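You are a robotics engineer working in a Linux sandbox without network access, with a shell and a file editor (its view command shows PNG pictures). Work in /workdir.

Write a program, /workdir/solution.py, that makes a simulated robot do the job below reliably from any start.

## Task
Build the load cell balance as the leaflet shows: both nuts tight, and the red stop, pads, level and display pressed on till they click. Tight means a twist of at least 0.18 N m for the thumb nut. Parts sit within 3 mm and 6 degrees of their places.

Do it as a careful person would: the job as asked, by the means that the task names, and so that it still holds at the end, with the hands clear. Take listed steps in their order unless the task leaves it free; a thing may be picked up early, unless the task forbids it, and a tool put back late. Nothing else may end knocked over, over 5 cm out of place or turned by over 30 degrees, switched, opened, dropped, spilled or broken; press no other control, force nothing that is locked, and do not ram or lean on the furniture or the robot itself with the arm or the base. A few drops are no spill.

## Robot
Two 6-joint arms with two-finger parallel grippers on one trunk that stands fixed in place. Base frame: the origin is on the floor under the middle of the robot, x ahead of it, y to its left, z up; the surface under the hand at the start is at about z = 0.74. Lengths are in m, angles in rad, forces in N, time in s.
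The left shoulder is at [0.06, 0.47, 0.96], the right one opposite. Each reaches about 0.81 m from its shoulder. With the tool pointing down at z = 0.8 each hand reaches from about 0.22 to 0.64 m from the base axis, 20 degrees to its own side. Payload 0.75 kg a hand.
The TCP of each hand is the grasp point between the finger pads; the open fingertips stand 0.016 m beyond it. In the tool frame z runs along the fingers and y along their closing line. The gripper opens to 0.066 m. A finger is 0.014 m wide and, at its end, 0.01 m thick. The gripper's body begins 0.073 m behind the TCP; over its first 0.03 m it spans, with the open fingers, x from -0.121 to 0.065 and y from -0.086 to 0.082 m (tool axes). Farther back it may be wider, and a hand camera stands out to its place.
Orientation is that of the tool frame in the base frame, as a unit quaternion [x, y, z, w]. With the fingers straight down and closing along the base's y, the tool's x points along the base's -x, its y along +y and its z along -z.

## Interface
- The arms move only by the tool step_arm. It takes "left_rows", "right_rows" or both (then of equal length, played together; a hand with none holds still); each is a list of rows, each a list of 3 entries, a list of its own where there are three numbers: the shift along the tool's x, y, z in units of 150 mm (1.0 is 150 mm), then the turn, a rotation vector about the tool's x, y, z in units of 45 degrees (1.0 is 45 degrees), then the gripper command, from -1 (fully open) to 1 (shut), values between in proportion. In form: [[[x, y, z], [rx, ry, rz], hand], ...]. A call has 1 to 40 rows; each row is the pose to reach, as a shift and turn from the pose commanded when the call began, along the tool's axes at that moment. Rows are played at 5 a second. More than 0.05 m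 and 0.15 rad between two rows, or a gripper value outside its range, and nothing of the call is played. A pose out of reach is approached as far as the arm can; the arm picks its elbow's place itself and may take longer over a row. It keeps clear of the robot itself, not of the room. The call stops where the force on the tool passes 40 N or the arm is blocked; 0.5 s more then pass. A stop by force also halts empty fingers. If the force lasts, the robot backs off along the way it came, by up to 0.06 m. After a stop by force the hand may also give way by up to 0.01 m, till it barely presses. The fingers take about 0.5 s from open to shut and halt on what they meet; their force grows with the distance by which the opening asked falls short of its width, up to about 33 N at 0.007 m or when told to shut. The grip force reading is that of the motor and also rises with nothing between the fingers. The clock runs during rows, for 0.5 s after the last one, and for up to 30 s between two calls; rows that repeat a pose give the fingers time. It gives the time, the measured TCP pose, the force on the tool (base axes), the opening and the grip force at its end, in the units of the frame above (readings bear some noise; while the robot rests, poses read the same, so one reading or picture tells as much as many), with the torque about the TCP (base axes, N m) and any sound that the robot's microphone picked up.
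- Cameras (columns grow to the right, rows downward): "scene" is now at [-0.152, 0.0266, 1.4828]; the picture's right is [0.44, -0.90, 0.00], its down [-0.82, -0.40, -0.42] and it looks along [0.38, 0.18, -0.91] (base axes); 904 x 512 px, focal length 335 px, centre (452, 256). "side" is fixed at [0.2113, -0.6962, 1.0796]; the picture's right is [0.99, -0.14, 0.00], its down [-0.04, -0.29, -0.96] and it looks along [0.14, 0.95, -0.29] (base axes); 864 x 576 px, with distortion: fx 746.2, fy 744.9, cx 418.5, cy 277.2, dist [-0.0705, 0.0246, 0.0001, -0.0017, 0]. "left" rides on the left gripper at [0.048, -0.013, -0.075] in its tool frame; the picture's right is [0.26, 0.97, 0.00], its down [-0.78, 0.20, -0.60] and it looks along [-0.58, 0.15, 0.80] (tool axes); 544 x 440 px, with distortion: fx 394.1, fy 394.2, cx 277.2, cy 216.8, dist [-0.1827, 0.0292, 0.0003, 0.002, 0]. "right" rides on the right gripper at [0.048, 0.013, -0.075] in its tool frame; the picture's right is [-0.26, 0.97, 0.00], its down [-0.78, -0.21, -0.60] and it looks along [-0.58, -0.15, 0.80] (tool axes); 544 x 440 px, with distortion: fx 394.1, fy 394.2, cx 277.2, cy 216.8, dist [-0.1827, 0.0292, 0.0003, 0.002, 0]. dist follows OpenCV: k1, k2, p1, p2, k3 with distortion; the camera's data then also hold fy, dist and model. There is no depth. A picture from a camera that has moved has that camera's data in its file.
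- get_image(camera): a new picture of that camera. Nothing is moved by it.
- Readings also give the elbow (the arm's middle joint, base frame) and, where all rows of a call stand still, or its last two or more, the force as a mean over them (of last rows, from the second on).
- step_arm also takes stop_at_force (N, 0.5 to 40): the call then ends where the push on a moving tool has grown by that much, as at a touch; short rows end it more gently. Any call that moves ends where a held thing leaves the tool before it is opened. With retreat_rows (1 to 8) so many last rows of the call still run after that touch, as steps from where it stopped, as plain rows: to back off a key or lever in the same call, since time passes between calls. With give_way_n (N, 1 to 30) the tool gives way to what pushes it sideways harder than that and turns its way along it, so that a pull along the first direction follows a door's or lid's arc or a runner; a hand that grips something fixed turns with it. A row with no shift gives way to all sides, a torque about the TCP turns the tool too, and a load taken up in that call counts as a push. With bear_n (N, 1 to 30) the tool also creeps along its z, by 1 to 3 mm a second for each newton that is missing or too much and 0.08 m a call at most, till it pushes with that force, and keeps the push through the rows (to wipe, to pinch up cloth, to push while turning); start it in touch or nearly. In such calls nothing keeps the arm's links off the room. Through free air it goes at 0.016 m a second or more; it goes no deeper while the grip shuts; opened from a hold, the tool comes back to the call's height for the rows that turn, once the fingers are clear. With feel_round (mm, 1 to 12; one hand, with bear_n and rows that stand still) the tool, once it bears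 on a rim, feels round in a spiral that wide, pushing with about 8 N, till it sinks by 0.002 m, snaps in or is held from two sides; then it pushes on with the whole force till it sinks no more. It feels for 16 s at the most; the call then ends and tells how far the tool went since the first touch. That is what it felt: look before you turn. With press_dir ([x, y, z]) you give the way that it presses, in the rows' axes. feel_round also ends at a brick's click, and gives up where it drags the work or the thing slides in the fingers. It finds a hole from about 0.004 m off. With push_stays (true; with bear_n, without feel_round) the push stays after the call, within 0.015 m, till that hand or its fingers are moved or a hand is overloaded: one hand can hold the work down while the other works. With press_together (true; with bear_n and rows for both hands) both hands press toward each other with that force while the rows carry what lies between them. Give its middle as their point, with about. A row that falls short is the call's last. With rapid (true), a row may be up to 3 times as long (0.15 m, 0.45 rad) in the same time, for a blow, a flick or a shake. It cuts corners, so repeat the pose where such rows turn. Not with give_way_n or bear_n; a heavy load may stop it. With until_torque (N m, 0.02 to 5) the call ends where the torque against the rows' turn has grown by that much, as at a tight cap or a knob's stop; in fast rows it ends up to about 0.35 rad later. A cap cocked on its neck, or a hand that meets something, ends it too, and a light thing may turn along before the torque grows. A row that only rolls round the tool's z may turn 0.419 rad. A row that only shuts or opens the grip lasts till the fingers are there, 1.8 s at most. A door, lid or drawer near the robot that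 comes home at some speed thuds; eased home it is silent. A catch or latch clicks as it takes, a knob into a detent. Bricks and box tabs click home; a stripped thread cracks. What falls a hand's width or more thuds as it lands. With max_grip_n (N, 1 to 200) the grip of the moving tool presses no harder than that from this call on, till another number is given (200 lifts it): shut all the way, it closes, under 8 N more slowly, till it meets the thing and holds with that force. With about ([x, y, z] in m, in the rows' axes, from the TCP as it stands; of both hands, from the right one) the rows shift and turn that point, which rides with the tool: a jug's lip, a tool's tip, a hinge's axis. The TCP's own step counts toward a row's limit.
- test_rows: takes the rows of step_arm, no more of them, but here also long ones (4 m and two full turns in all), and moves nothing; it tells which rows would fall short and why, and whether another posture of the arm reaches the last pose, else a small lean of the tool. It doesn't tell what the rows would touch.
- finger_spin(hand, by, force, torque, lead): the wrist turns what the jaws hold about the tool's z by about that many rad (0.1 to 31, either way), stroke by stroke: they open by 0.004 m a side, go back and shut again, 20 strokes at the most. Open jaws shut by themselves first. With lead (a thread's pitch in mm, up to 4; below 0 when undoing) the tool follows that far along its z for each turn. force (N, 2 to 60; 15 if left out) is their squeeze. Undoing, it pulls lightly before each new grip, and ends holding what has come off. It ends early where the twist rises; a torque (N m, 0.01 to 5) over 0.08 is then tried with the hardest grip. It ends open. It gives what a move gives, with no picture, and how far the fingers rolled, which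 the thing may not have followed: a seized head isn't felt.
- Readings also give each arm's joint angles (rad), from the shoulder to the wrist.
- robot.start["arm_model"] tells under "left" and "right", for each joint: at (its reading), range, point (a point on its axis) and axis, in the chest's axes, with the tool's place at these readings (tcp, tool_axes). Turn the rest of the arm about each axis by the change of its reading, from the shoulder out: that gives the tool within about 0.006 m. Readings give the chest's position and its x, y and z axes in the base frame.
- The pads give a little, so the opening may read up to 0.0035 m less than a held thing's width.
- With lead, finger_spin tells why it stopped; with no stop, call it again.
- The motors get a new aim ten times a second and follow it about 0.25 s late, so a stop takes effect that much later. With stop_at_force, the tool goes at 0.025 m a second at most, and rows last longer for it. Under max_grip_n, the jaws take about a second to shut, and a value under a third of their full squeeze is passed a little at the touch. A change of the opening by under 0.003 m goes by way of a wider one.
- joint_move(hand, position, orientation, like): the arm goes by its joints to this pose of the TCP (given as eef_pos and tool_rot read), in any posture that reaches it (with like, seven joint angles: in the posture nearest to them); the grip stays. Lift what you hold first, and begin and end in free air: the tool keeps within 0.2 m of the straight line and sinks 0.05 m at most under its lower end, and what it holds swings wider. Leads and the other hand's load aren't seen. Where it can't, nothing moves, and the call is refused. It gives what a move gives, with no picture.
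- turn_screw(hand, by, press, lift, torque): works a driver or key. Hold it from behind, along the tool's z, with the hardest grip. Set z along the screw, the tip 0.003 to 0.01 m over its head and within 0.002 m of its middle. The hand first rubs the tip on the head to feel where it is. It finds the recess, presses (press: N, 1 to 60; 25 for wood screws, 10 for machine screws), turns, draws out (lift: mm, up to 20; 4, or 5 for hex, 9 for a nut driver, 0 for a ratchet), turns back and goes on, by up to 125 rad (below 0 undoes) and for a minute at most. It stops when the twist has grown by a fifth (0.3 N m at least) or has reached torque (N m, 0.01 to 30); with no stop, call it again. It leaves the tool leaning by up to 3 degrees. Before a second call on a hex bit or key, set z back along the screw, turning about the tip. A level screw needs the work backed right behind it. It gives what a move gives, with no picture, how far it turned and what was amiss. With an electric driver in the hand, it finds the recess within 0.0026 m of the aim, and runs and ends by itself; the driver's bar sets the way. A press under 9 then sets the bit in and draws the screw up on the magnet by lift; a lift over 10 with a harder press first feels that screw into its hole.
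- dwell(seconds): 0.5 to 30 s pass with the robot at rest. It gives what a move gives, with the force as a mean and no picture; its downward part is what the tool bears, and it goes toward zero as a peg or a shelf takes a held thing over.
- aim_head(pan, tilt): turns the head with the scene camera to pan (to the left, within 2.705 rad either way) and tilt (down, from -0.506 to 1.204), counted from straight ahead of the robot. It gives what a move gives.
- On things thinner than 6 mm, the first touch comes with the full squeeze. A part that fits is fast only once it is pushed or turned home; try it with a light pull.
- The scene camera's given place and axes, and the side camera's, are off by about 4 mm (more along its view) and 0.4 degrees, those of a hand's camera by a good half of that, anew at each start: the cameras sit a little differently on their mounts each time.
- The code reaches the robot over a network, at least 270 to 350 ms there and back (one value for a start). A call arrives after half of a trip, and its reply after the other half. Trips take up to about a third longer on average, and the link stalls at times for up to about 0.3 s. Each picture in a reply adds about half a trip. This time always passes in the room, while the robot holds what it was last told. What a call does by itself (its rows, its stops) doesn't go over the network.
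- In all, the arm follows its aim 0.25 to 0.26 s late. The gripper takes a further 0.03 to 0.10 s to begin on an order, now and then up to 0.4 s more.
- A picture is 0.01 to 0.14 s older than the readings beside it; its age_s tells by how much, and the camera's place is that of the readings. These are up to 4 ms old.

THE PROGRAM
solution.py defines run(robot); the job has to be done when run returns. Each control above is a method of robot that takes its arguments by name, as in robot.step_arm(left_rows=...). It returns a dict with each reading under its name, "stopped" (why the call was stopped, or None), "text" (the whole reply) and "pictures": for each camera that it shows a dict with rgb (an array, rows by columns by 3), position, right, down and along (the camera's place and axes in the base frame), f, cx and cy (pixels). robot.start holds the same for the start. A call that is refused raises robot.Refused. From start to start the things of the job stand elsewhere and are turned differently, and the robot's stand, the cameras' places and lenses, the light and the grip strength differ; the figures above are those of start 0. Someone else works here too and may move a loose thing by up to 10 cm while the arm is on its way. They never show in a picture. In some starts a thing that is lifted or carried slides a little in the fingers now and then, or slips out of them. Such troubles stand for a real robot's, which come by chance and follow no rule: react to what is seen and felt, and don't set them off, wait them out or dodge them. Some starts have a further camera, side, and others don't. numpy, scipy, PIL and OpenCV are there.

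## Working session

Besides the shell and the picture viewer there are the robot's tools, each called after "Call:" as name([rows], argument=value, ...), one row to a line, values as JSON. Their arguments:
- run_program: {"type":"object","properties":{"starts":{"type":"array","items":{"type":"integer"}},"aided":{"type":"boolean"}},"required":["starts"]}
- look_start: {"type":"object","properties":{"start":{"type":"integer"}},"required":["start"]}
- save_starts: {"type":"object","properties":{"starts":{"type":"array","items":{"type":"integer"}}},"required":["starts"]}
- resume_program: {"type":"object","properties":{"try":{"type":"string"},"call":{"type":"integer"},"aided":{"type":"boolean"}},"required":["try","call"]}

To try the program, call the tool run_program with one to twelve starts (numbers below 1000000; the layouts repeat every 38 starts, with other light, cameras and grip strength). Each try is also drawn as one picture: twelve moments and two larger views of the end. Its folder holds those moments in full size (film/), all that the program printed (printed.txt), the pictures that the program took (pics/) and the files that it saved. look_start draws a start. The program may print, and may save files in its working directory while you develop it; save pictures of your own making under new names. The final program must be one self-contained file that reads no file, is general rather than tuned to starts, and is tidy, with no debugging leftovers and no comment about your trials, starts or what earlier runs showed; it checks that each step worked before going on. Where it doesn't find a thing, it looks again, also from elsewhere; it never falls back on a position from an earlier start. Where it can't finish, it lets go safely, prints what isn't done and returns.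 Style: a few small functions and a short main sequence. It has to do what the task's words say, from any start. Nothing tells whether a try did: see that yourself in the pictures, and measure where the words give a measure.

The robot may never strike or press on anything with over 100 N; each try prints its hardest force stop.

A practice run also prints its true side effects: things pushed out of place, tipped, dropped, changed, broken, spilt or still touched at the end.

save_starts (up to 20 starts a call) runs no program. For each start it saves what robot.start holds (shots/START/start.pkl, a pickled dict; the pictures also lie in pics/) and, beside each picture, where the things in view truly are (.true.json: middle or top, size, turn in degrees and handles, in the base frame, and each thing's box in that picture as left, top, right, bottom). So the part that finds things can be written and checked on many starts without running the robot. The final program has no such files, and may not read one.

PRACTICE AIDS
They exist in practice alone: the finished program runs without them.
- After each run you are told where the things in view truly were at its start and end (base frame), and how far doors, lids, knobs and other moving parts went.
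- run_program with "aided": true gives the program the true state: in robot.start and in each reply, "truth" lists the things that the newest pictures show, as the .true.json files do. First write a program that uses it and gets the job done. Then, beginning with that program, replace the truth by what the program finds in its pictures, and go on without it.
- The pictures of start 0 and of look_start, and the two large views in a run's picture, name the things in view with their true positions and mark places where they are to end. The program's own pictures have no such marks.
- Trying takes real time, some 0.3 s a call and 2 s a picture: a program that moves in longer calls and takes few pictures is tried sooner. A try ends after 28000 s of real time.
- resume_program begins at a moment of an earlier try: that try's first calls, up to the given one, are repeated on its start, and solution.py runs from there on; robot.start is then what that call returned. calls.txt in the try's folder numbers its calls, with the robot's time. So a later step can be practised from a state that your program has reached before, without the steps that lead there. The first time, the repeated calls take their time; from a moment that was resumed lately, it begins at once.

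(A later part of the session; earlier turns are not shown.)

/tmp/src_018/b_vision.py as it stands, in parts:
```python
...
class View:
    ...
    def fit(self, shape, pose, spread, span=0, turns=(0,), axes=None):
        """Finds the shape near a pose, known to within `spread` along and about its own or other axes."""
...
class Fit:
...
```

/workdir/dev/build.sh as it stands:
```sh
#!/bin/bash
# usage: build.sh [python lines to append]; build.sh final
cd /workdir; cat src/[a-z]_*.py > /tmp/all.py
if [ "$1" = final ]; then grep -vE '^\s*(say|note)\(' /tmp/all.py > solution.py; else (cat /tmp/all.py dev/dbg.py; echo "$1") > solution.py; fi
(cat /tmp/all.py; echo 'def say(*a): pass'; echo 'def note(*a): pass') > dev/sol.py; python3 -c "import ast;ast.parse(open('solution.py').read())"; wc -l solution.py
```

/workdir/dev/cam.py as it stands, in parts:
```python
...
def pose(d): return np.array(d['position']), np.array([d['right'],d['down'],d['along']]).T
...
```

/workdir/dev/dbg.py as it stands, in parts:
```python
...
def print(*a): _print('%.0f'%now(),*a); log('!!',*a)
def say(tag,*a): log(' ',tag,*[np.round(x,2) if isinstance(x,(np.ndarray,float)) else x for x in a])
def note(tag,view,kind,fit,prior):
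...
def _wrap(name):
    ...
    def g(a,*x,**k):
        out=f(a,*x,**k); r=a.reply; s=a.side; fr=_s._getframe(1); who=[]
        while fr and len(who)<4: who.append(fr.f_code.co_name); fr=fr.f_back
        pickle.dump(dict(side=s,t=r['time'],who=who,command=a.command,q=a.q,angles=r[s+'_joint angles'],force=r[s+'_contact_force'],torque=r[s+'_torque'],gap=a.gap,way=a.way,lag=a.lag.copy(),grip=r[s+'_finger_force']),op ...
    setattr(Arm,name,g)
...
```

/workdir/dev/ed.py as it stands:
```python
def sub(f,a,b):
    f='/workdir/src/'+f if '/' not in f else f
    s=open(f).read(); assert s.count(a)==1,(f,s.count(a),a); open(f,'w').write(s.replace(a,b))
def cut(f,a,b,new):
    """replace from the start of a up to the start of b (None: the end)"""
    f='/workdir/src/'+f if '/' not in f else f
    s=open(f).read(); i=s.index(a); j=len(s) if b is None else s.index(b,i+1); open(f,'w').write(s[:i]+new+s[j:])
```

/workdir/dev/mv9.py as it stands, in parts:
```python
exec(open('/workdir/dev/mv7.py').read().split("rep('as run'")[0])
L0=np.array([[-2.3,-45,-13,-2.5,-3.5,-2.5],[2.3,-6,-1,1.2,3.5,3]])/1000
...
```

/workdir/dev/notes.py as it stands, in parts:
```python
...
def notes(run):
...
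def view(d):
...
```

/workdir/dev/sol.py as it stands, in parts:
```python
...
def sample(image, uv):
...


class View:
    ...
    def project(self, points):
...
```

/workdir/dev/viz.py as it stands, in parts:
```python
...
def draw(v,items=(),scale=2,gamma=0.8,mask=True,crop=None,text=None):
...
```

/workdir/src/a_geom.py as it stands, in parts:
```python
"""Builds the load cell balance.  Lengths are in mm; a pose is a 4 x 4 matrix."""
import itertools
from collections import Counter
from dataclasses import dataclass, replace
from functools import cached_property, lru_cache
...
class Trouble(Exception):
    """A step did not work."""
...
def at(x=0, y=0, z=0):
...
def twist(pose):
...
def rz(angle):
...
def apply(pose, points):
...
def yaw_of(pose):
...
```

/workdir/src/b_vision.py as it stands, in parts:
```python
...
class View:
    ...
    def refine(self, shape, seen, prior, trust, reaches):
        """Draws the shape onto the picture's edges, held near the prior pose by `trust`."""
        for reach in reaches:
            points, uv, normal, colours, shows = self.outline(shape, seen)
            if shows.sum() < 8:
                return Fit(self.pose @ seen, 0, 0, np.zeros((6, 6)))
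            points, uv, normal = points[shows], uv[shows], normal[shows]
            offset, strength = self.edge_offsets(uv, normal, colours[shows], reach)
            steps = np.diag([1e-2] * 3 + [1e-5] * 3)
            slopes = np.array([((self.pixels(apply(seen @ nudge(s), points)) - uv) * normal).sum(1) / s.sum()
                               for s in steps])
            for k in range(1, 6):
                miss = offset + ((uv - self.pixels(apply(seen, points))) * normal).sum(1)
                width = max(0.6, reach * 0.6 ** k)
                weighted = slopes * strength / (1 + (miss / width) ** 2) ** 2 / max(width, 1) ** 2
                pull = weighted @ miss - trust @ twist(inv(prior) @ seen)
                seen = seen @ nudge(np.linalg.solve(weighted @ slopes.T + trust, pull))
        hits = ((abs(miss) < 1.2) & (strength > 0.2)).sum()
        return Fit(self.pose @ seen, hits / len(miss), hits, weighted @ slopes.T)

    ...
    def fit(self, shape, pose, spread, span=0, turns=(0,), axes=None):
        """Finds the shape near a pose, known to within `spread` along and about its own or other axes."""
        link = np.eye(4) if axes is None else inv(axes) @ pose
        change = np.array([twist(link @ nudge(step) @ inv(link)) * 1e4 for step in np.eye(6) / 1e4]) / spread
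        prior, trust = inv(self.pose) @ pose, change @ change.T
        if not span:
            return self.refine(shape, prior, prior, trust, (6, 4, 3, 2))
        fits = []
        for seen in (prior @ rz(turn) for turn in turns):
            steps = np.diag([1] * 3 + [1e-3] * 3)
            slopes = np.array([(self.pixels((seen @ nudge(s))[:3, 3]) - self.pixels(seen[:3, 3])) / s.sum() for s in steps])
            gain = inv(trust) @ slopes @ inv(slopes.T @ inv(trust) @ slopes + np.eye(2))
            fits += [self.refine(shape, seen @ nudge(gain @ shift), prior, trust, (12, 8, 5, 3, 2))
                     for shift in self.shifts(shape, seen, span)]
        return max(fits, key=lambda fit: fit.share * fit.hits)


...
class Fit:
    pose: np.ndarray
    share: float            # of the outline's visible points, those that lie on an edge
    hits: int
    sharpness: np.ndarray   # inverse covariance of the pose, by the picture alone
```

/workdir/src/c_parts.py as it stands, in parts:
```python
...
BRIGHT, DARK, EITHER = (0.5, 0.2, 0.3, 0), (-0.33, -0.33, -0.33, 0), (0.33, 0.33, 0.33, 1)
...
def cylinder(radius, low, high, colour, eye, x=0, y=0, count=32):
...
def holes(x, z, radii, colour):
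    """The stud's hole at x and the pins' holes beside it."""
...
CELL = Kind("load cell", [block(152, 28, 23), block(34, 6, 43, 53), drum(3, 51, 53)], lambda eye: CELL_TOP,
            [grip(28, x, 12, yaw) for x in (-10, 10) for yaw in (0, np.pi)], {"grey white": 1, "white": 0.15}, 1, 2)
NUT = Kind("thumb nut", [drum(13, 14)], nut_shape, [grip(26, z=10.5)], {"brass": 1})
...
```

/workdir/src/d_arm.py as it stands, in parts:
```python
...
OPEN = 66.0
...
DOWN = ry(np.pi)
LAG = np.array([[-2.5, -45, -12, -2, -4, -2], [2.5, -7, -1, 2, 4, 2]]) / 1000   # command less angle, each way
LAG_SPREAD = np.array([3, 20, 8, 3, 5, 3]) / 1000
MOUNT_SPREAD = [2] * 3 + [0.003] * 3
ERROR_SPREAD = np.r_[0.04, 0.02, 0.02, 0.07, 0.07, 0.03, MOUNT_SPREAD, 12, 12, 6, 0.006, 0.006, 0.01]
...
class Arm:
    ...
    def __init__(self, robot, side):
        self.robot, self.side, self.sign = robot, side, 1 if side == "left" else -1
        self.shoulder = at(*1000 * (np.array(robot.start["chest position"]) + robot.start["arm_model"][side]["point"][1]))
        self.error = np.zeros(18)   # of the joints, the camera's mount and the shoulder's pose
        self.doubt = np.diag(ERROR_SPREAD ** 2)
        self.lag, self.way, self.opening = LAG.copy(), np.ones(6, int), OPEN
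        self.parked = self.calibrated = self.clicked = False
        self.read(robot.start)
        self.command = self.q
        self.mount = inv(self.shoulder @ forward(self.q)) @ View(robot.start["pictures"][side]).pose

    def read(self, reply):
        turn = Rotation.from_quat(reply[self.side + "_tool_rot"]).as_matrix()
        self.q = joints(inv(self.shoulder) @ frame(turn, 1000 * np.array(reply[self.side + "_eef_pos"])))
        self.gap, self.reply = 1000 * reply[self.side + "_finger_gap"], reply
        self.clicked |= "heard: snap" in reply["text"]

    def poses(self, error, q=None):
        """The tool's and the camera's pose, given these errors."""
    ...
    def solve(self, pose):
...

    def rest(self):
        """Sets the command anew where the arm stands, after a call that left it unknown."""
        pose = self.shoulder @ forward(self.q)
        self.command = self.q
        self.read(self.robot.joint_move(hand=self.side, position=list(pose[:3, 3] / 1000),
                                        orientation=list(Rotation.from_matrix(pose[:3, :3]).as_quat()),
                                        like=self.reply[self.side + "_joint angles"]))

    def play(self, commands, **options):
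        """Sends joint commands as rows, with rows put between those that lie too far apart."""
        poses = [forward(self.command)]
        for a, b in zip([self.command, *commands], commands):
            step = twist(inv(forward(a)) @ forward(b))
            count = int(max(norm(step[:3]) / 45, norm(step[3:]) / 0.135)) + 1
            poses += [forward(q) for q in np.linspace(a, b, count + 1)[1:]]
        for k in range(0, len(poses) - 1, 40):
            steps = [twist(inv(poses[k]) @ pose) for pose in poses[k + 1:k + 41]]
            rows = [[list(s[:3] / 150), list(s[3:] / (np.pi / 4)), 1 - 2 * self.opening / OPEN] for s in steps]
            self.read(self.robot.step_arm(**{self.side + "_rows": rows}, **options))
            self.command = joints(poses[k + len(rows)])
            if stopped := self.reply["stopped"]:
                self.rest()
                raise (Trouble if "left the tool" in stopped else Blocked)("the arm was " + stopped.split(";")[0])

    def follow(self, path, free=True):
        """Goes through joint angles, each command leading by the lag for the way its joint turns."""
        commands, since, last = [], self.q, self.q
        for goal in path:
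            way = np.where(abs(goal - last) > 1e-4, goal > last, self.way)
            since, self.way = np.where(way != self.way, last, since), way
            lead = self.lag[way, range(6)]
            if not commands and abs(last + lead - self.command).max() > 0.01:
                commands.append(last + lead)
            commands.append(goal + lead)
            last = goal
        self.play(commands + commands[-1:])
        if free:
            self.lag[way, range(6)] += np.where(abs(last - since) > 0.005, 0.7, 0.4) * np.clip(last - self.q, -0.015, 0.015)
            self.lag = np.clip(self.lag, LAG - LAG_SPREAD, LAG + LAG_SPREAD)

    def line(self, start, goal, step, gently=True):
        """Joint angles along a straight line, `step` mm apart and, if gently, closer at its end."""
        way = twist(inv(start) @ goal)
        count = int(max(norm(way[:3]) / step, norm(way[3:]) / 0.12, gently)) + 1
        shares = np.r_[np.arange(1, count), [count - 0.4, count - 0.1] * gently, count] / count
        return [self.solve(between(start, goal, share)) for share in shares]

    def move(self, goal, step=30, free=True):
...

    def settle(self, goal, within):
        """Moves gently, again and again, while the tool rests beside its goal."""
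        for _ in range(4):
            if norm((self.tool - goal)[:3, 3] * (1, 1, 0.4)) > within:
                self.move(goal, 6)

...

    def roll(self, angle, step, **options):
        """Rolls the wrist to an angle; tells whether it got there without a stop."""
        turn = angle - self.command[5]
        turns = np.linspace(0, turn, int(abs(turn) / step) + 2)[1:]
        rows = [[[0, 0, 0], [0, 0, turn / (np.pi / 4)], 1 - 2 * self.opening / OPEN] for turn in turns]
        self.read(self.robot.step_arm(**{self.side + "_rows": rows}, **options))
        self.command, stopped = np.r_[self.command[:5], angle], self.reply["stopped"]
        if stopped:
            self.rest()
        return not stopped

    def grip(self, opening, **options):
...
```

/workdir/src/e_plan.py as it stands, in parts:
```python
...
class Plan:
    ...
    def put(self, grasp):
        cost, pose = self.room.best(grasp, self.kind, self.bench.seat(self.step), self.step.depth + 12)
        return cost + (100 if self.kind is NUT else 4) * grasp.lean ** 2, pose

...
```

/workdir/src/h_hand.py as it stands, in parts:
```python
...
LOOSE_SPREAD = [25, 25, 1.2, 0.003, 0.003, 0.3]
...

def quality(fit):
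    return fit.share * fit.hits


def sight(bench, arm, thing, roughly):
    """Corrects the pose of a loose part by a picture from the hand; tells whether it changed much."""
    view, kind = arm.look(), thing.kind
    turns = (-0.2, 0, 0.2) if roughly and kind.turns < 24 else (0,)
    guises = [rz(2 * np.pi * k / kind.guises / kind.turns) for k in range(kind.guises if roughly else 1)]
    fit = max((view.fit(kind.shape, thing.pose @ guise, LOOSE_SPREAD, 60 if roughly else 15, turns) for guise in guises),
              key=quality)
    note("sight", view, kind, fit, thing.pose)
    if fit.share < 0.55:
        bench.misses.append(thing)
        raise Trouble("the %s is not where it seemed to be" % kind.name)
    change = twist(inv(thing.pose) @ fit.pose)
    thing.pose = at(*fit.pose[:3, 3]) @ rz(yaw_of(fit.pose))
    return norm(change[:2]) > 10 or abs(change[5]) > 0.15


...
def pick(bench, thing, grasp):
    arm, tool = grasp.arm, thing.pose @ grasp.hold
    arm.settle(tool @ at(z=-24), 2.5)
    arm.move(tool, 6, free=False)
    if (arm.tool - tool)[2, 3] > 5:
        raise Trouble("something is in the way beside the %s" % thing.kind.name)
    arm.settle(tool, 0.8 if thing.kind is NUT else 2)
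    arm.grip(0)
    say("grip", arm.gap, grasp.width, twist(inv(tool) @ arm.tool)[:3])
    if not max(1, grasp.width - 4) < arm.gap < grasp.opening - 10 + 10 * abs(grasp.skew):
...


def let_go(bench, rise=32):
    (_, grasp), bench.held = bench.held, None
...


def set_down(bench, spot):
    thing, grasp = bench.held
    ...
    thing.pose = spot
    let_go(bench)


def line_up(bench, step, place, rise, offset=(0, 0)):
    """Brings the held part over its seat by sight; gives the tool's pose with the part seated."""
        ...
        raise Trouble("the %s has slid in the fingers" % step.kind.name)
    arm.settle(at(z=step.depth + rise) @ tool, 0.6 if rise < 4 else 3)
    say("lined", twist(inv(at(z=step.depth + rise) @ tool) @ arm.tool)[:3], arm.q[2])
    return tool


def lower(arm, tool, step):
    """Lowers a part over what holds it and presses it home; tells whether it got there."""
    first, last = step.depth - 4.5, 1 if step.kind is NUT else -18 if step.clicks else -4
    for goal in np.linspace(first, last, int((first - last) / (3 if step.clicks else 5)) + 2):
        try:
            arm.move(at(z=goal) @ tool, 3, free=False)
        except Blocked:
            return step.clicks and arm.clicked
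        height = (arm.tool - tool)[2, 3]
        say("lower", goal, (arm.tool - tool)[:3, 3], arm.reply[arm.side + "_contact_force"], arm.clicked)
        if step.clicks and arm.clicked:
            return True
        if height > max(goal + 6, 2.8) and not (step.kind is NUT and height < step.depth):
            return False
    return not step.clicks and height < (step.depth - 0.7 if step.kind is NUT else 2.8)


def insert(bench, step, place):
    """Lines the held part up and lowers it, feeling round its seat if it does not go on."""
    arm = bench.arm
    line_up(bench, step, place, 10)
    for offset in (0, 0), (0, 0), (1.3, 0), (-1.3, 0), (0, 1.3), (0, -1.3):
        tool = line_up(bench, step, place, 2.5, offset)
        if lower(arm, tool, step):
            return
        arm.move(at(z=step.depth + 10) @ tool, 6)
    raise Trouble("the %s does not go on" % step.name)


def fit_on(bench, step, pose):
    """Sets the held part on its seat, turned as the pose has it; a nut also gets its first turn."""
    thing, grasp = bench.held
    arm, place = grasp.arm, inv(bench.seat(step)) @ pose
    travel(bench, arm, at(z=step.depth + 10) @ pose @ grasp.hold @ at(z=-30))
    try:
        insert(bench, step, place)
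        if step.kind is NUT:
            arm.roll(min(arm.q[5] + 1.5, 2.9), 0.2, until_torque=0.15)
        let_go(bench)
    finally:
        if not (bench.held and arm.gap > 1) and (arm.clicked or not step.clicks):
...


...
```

View /tmp/n.png

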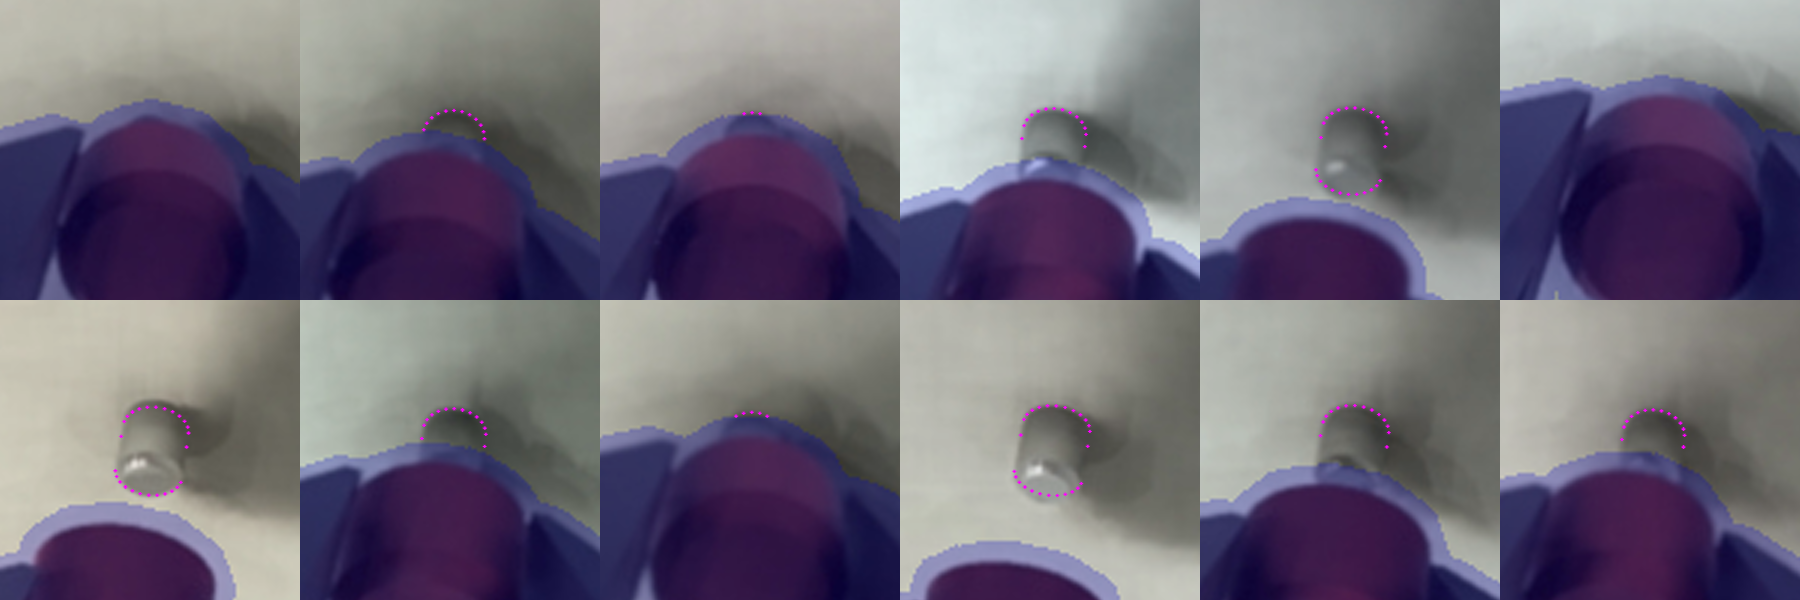

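```bash
cd /workdir; cat > /tmp/e.py <<'E'
import sys; sys.path.insert(0,'/workdir/dev')
from ed import *
sub('b_vision.py',"return Fit(self.pose @ seen, 0, 0, np.zeros((6, 6)))","return Fit(self.pose @ seen, 0, len(uv), np.zeros((6, 6)))")
sub('b_vision.py',"return Fit(self.pose @ seen, hits / len(miss), hits, weighted @ slopes.T)","return Fit(self.pose @ seen, hits, len(miss) - hits, weighted @ slopes.T)")
sub('b_vision.py',"        return max(fits, key=lambda fit: fit.share * fit.hits)","        return max(fits, key=quality)")
cut('b_vision.py',"    share: float  ",None,'''    hits: int               # the outline's visible points that lie on an edge
    misses: int             # and those that do not
    sharpness: np.ndarray   # inverse covariance of the pose, by the picture alone

    @property
    def share(self):
        return self.hits / (self.hits + self.misses)


def quality(fit):
    return fit.share * fit.hits

''')
sub('h_hand.py','''def quality(fit):
    return fit.share * fit.hits


''','')
sub('h_hand.py',"              key=quality)\n    note(\"sight\"","              key=lambda fit: fit.hits - 2 * fit.misses)\n    note(\"sight\"")
cut('d_arm.py',"LAG = np.array","MOUNT_SPREAD =",'''LAG = np.array([[-2.3, -10, -13, -2.5, -3.5, -2.5], [2.3, -6, -1, 1.2, 3.5, 3]]) / 1000   # command less angle, each way
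LAG_SPREAD = np.array([2, 15, 6, 2, 4, 2]) / 1000
LAG_GAIN = np.array([0.12, 0.5, 0.3, 0.12, 0.3, 0.12])
WIGGLE = np.array([0, 0, 0, 0, 0, 0.008])   # keeps fine commands out of the controller's dead band
''')
sub('d_arm.py',"self.lag, self.way, self.opening = LAG.copy(), np.ones(6, int), OPEN","self.lag, self.opening = LAG.copy(), OPEN")
sub('d_arm.py','''        self.clicked |= "heard: snap" in reply["text"]
''','''        for sound in re.findall(r"snap|pop", "".join(re.findall(r"heard:.*", reply["text"]))):
            self.clicked = sound == "snap"
''')
sub('a_geom.py',"import itertools\n","import itertools\nimport re\n")
cut('d_arm.py',"    def follow(self","    def line(self",'''    def lags(self, q):
        """Command less angle for each way that the joints turn, with the arm's weight to be lifted."""
        lags = self.lag.copy()
        lags[0, 1] -= 0.025 * np.sin(q[1]) + 0.019 * np.sin(q[1] + q[2])
        return lags

    def follow(self, path, free=True, finely=False):
        """Goes through joint angles, each command leading by the lag for the way its joint turns."""
        commands, last = [], self.q
        for goal in path:
            way, lags = (goal > last).astype(int), self.lags(goal)
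            lead = np.where(goal == last, lags.mean(0), lags[way, range(6)])
            if not commands:
                count = abs(last + lead - self.command).max() / (0.008 if finely else 0.04)
                commands += list(np.linspace(self.command, last + lead, int(count + 0.8) + 1)[1:])
            commands.append(goal + lead)
            turning, last = goal != last, goal
        if finely:
            commands = [command + WIGGLE * (-1) ** k for k, command in enumerate(commands + commands[-1:] * 2)]
        self.play(commands + [last + lead])
        if free:
            self.lag[way, range(6)] += turning * LAG_GAIN * np.clip(last - self.q, -0.015, 0.015)
            self.lag = np.clip(self.lag, LAG - LAG_SPREAD, LAG + LAG_SPREAD)

''')
cut('d_arm.py',"    def settle(self","    def roll(self",'''    def creep(self, goal, free=True):
        """A short and exact move, made with the elbow and the forearm still where the tilt allows."""
        def miss(q):
            return twist(inv(at(*goal[:3, 3])) @ self.poses(self.error, q)[0] @ inv(goal) @ at(*goal[:3, 3]))
        used = np.eye(6)[[0, 1, 4, 5]]
        slopes = np.array([miss(self.q + joint / 1e4) - miss(self.q) for joint in used]).T * 1e4
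        turn = np.linalg.solve(slopes[[0, 1, 2, 5]], -miss(self.q)[[0, 1, 2, 5]]) @ used
        if norm(miss(self.q + turn)[3:]) > 0.022 or abs(turn).max() > 0.04:
            turn = self.solve(goal) - self.q
        self.follow([self.q + share * turn for share in np.linspace(0, 1, int(abs(turn).max() / 0.012) + 3)[1:]], free, True)

    def settle(self, goal, within):
        """Creeps again and again while the tool rests beside its goal, rising only if it must."""
        for _ in range(5):
            *beside, above = (self.tool - goal)[:3, 3]
            if norm(beside) > within or abs(above) > max(2 * within, 1.8):
                self.creep(at(z=min(0, above - 0.3) if above > -1.5 else 1) @ goal)

    def relax(self, share=0.5):
        """Stops pushing on whatever the tool touches; with a share of 1, it just stays in touch."""
        lags = self.lags(self.q)
        lead = lags.mean(0)
        lead[1] = np.interp(share, [0, 1], lags[:, 1])
        self.play(np.linspace(self.command, self.q + lead, 3)[1:])

''')
sub('e_plan.py',"        return cost + (100 if self.kind is NUT else 4) * grasp.lean ** 2, pose","        return cost + (100 if self.kind is NUT else 4) * grasp.lean ** 2 + 60 * max(0, grasp.lean - 0.42) ** 2, pose")
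cut('h_hand.py',"def let_go(","def set_down(",'''def open_up(bench):
    grasp = bench.held[1]
    if not grasp.arm.clicked:
        grasp.arm.relax(0.8)
    grasp.arm.grip(grasp.opening - 2)


def let_go(bench, rise=32):
    arm = bench.arm
    if arm.opening == 0:
        open_up(bench)
    bench.held = None
    arm.move(at(z=rise) @ arm.tool, 10)


''')
cut('h_hand.py',"def lower(","def fit_on(",'''def lower(arm, tool, step):
    """Lowers a part over what holds it and presses it home; tells whether it got there."""
    first, last = step.depth - 3, 1 if step.kind is NUT else -18 if step.clicks else -4
    for goal in np.linspace(first, last, int((first - last) / (3 if step.clicks else 5)) + 2):
        try:
            if goal == first:
                arm.creep(at(z=goal) @ tool, free=False)
            else:
                arm.move(at(z=goal) @ tool, 3, free=False)
        except Blocked:
            return step.clicks and arm.clicked
        *beside, height = (arm.tool - tool)[:3, 3]
        say("lower", goal, (arm.tool - tool)[:3, 3], arm.reply[arm.side + "_contact_force"], arm.clicked)
        if step.clicks and arm.clicked:
            return True
        if height > max(goal + 6, 2.8) or norm(beside) > 3.5:
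            return False
    if step.kind is NUT:
        return height < step.depth - 1.5 and norm(beside) < 2.2
    return not step.clicks and height < 2.8


def insert(bench, step, place):
    """Lines the held part up and lowers it, feeling round its seat if it does not go on."""
    arm = bench.arm
    line_up(bench, step, place, 10)
    for offset in (0, 0), (0, 0), (1.3, 0), (-1.3, 0), (0, 1.3), (0, -1.3):
        tool = line_up(bench, step, place, 3, offset)
        if lower(arm, tool, step):
            if step.kind is NUT:
                arm.roll(min(arm.q[5] + 1.5, 2.9), 0.2, until_torque=0.15)
            open_up(bench)
            if arm.clicked or not step.clicks:
                return
            arm.relax()
            arm.grip(0)
        arm.move(at(z=step.depth + 10) @ tool, 6)
    raise Trouble("the %s does not go on" % step.name)


''')
sub('h_hand.py','''        if step.kind is NUT:
            arm.roll(min(arm.q[5] + 1.5, 2.9), 0.2, until_torque=0.15)
        let_go(bench)
    finally:''','''        let_go(bench)
    finally:''')
sub('h_hand.py','''    arm.settle(at(z=step.depth + rise) @ tool, 0.6 if rise < 4 else 3)
''','''    hover = at(z=step.depth + rise) @ tool
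    if norm((hover - arm.tool)[:3, 3]) > 10:
        arm.move(at(z=2) @ hover, 8)
    arm.settle(hover, 0.7 if rise < 4 else 3)
''')
sub('h_hand.py',"    arm.settle(tool @ at(z=-24), 2.5)\n","    arm.settle(tool @ at(z=-24), 2.5)\n")
E
python3 /tmp/e.py; sed -i 's/way=a.way,//' dev/dbg.py; dev/build.sh
cat > dev/guise_off.py <<'E'
from notes import *
import glob,os
bad=n=0
for d in sorted(glob.glob('/workdir/runs/019*')):
    N=notes(os.path.basename(d)); k=0
    for i,p in enumerate(N):
        if p['tag']=='sight' and p['kind']=='load cell' and (N[i-1]['kind']!='load cell' or k<2 and N[i+1]['tag']=='sight'):
            k+=1; T=[t for t in p['truth'] if t['name']=='bar load cell']
            if not T or k>3: continue
            v=view(p); F=[v.fit(CELL.shape,p['prior']@rz(a),LOOSE_SPREAD,60,(-.2,0,.2)) for a in (0,np.pi)]
            F.sort(key=lambda f:-np.cos(yaw_of(f.pose)-np.radians(T[0]['yaw'])))
            print(os.path.basename(d),i,[(int(f.hits),int(f.misses),int(f.hits-2*f.misses)) for f in F])
E
dev/py dev/guise_off.py
```

```text
1424 solution.py
019_start0 28 [(132, 6, 120), (149, 20, 109)]
019_start0 29 [(141, 6, 129), (151, 24, 103)]
019_start1 28 [(191, 7, 177), (170, 28, 114)]
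019_start27 28 [(172, 1, 170), (136, 10, 116)]
019_start27 29 [(107, 39, 29), (134, 40, 54)]
019_start3 28 [(184, 10, 164), (172, 23, 126)]
019_start3 29 [(15, 170, -325), (21, 164, -307)]
019_start30 28 [(190, 1, 188), (164, 27, 110)]
019_start46 28 [(165, 11, 143), (131, 18, 95)]
019_start46 29 [(107, 37, 33), (122, 51, 20)]
019_start48 42 [(187, 2, 183), (170, 17, 136)]
019_start48 43 [(127, 55, 17), (129, 59, 11)]
019_start51 28 [(140, 7, 126), (147, 28, 91)]
019_start52 28 [(174, 0, 174), (136, 10, 116)]
019_start52 29 [(102, 43, 16), (119, 54, 11)]
019_start59 64 [(174, 5, 164), (164, 24, 116)]
019_start60 31 [(184, 3, 178), (161, 20, 121)]
019_start60 32 [(125, 46, 33), (134, 51, 32)]
019_start64 28 [(124, 20, 84), (139, 33, 73)]
019_start64 45 [(125, 17, 91), (145, 25, 95)]
```

```bash
cd /workdir; cat > dev/guise2.py <<'E'
from notes import *
ims=[]
def sh(eye): return np.vstack([cylinder(3,24,51,EITHER,eye,53,0,12),*[cylinder(2,24,43,EITHER,eye,53+k,0,10) for k in (-15,15)],holes(-53,22.7,(3.5,2.5),DARK)])
for s,i in ((0,28),(1,28),(27,28),(27,29),(46,29),(48,43),(51,28),(52,29),(60,32),(64,28),(64,45),(30,28)):
    p=notes('019_start%d'%s)[i]; v=view(p); T=[t for t in p['truth'] if t['name']=='bar load cell']
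    f=v.fit(CELL.shape,p['prior'],LOOSE_SPREAD,60,(-.2,0,.2)).pose
    if np.cos(yaw_of(f)-np.radians(T[0]['yaw']))<0: f=f@rz(np.pi)
    for x in (53,-53):
        u=v.project(apply(f,(x,0,30)))
        if 0<u[0]<544 and -10<u[1]<450:
            u=np.clip(u,70,(474,370)); ims.append(cv2.resize(draw(v,[(sh,f)] if len(ims)%2 else [],scale=2,crop=(u,130)),(260,260))); cv2.putText(ims[-1],'%d:%d %d'%(s,i,x),(4,14),0,0.45,(0,255,255))
while len(ims)%7: ims.append(ims[0]*0)
cv2.imwrite('/tmp/n.png',np.vstack([np.hstack(ims[i:i+7]) for i in range(0,len(ims),7)]))
E
dev/py dev/guise2.py
```

```text
(no output)
```

View /tmp/n.png

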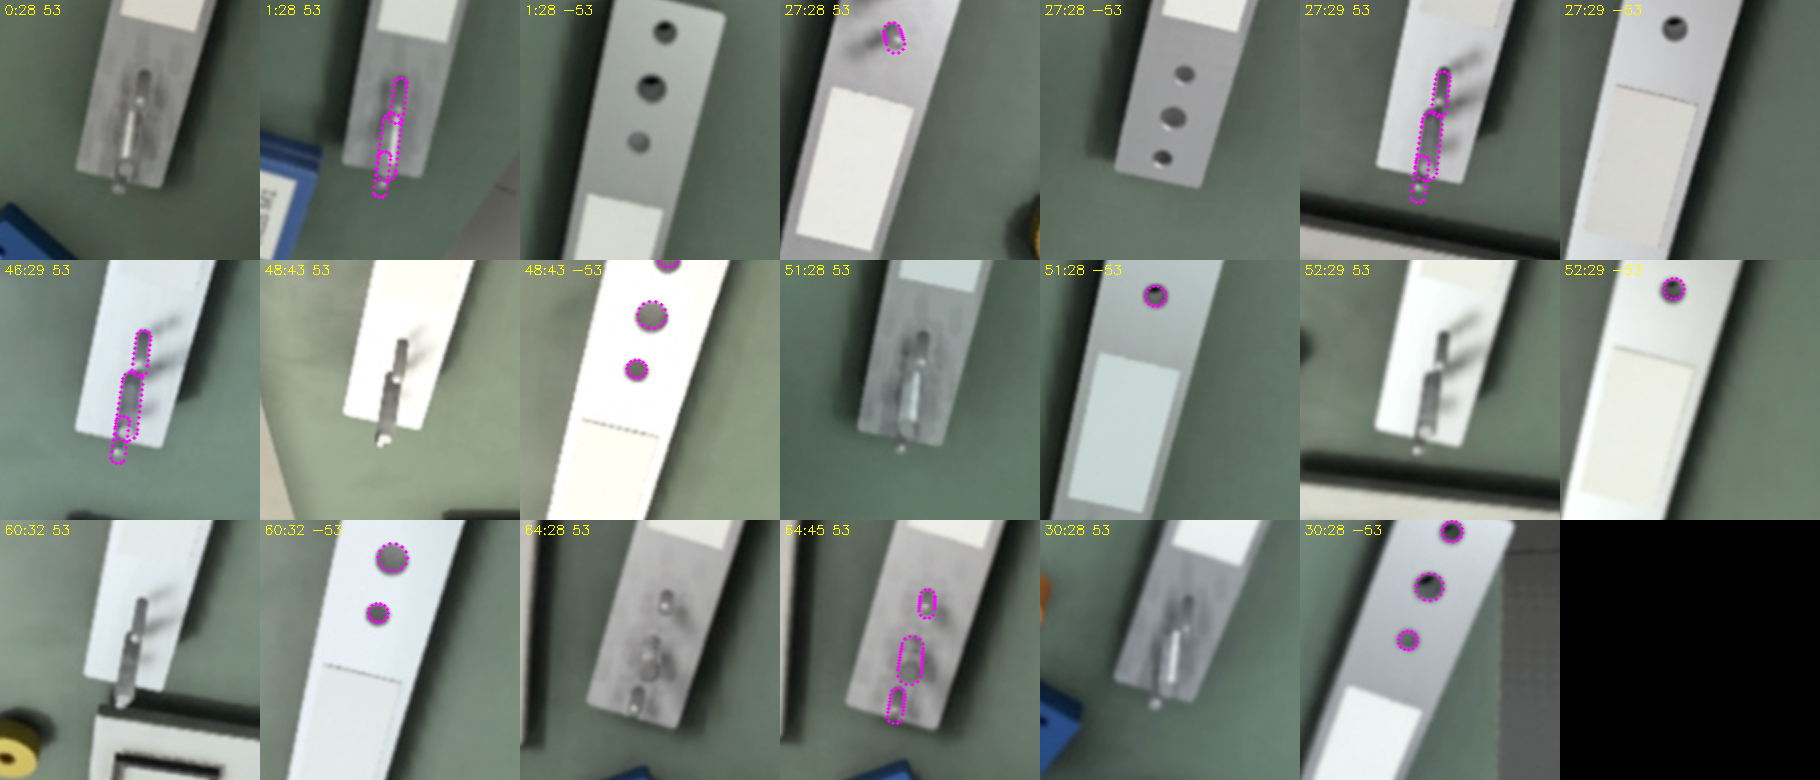

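```bash
cd /workdir; cat > dev/guise3.py <<'E'
from notes import *
import glob,os
def bores(view,pose):
    x,y=np.mgrid[-6:6.1:0.6,-6:6.1:0.6]; out=[]
    for centre,radius in (-68,2.5),(-53,3.5),(-38,2.5):
        uv=view.project(apply(pose,np.dstack([x+centre,y,0*x+22.7])))
        if sample(view.free,uv).min()>0.5: out.append(np.corrcoef(sample(view.image,uv).mean(2).ravel(),np.clip(np.hypot(x,y)-radius,-0.5,0.5).ravel())[0,1])
    return np.round(out,2).tolist()
for d in sorted(glob.glob('/workdir/runs/01[89]*')):
    N=notes(os.path.basename(d)); k=0
    for i,p in enumerate(N[:-1]):
        if p['tag']=='sight' and p['kind']=='load cell' and (N[i-1]['kind']!='load cell' or k<2 and N[i+1]['tag']=='sight'):
            k+=1; T=[t for t in p['truth'] or [] if t['name']=='bar load cell']
            if k>2: continue
            v=view(p); F=[v.fit(CELL.shape,p['prior']@rz(a),LOOSE_SPREAD,60,(-.2,0,.2)) for a in (0,np.pi)]
            if T: F.sort(key=lambda f:-np.cos(yaw_of(f.pose)-np.radians(T[0]['yaw'])))
            print(os.path.basename(d),i,bool(T),[bores(v,f.pose) for f in F])
E
dev/py dev/guise3.py
```

```text
Traceback (most recent call last):
  File "/workdir/dev/guise3.py", line 13, in <module>
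    k+=1; T=[t for t in p['truth'] or [] if t['name']=='bar load cell']
                        ~^^^^^^^^^
KeyError: 'truth'
```

```bash
cd /workdir; sed -i "s/p\['truth'\] or/p.get('truth') or/" dev/guise3.py; dev/py dev/guise3.py
```

```text
018_start0 28 False [[], [-0.26, -0.22, 0.6]]
018_start1 28 False [[0.88], [-0.09, -0.16, 0.51]]
018_start26 28 False [[0.2, 0.26, 0.6], []]
018_start26 29 False [[0.92, 0.9], [-0.37, -0.41, 0.64]]
018_start27 28 False [[0.46], [0.88, 0.9, 0.92]]
018_start27 29 False [[0.88], [0.31, 0.57, 0.62]]
018_start3 30 False [[0.97, 0.92], [-0.0, -0.35, 0.59]]
018_start30 30 False [[0.93], [0.2, -0.4, 0.56]]
019_start0 28 True [[], [-0.12, -0.21, 0.59]]
019_start0 29 True [[0.87], [-0.36, -0.24, 0.62]]
019_start1 28 True [[0.93, 0.96, 0.89], [-0.14, -0.22, 0.53]]
019_start27 28 True [[0.86, 0.92, 0.93], [0.46]]
019_start27 29 True [[0.83], [0.34, 0.59, 0.62]]
019_start3 28 True [[0.97, 0.93], [0.0, -0.16, 0.58]]
019_start3 29 True [[-0.26, -0.31], [0.13, 0.19, -0.09]]
019_start30 28 True [[0.95, 0.92], [0.17, -0.38, 0.53]]
019_start46 28 True [[0.92, 0.92, 0.91], [0.51]]
019_start46 29 True [[], [0.42, 0.64, 0.66]]
019_start48 42 True [[0.86, 0.91, 0.89], [-0.09, 0.49]]
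019_start48 43 True [[0.88, 0.89], [0.37, 0.37, 0.55]]
019_start51 28 True [[0.89], [-0.23, -0.33, 0.53]]
019_start52 28 True [[0.88, 0.92, 0.91], [0.43]]
019_start52 29 True [[0.87], [0.37, 0.59, 0.55]]
019_start59 64 True [[0.94, 0.91], [-0.38, -0.03, 0.66]]
019_start60 31 True [[0.81, 0.86, 0.83], [0.02, 0.23]]
019_start60 32 True [[0.87, 0.88], [0.46, 0.36, 0.58]]
019_start64 28 True [[], [0.53, 0.24, 0.51]]
019_start64 45 True [[], [0.59, 0.28, 0.5]]
```

```bash
cd /workdir; cat > /tmp/e.py <<'E'
import sys; sys.path.insert(0,'/workdir/dev')
from ed import *
sub('h_hand.py',"              key=lambda fit: fit.hits - 2 * fit.misses)\n","              key=lambda fit: quality(fit) + (1000 * holes_show(view, fit.pose) if kind is CELL else 0))\n")
sub('h_hand.py',"def sight(",'''def holes_show(view, pose):
    """Above 0 where a load cell at this pose has its holes, below 0 where it has its stud and pins instead."""
    x, y = np.mgrid[-6:6.1:0.6, -6:6.1:0.6]
    score = 0
    for middle, radius in (-68, 2.5), (-53, 3.5), (-38, 2.5):
        uv = view.project(apply(pose, np.dstack([x + middle, y, np.full_like(x, 22.7)])))
        if sample(view.free, uv).min() > 0.5:
            spot = np.clip(np.hypot(x, y) - radius, -0.5, 0.5)
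            score += np.nan_to_num(np.corrcoef(sample(view.image, uv).mean(2).ravel(), spot.ravel())[0, 1]) - 0.74
    return score


def sight(''')
sub('d_arm.py','''    def rest(self):''','''    def call(self, control, **arguments):
        try:
            self.read(getattr(self.robot, control)(**arguments))
        except self.robot.Refused as refusal:
            raise Trouble("the robot refused a move: %s" % refusal)

    def rest(self):''')
sub('d_arm.py','''        self.read(self.robot.joint_move(hand=self.side, position=list(pose[:3, 3] / 1000),
                                        orientation=list(Rotation.from_matrix(pose[:3, :3]).as_quat()),
                                        like=self.reply[self.side + "_joint angles"]))''','''        self.call("joint_move", hand=self.side, position=list(pose[:3, 3] / 1000),
                  orientation=list(Rotation.from_matrix(pose[:3, :3]).as_quat()), like=self.reply[self.side + "_joint angles"])''')
s=open('/workdir/src/d_arm.py').read().replace('self.read(self.robot.step_arm(**{self.side + "_rows": rows}, **options))','self.call("step_arm", **{self.side + "_rows": rows}, **options)'); open('/workdir/src/d_arm.py','w').write(s)
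E
python3 /tmp/e.py; dev/build.sh; sed -n '/^def fit_on/,/^def confirm/p' src/h_hand.py
```

```text
1441 solution.py
def fit_on(bench, step, pose):
    """Sets the held part on its seat, turned as the pose has it; a nut also gets its first turn."""
    thing, grasp = bench.held
    arm, place = grasp.arm, inv(bench.seat(step)) @ pose
    travel(bench, arm, at(z=step.depth + 10) @ pose @ grasp.hold @ at(z=-30))
    try:
        insert(bench, step, place)
        let_go(bench)
    finally:
        if not (bench.held and arm.gap > 1) and (arm.clicked or not step.clicks):
            thing.pose = bench.seat(step) @ place @ at(z=5 * (step.kind is NUT))
            bench.built[step.name] = thing
            bench.loose.remove(thing)
        bench.allow_for_sliding(0.5)


def confirm(bench, name):
```

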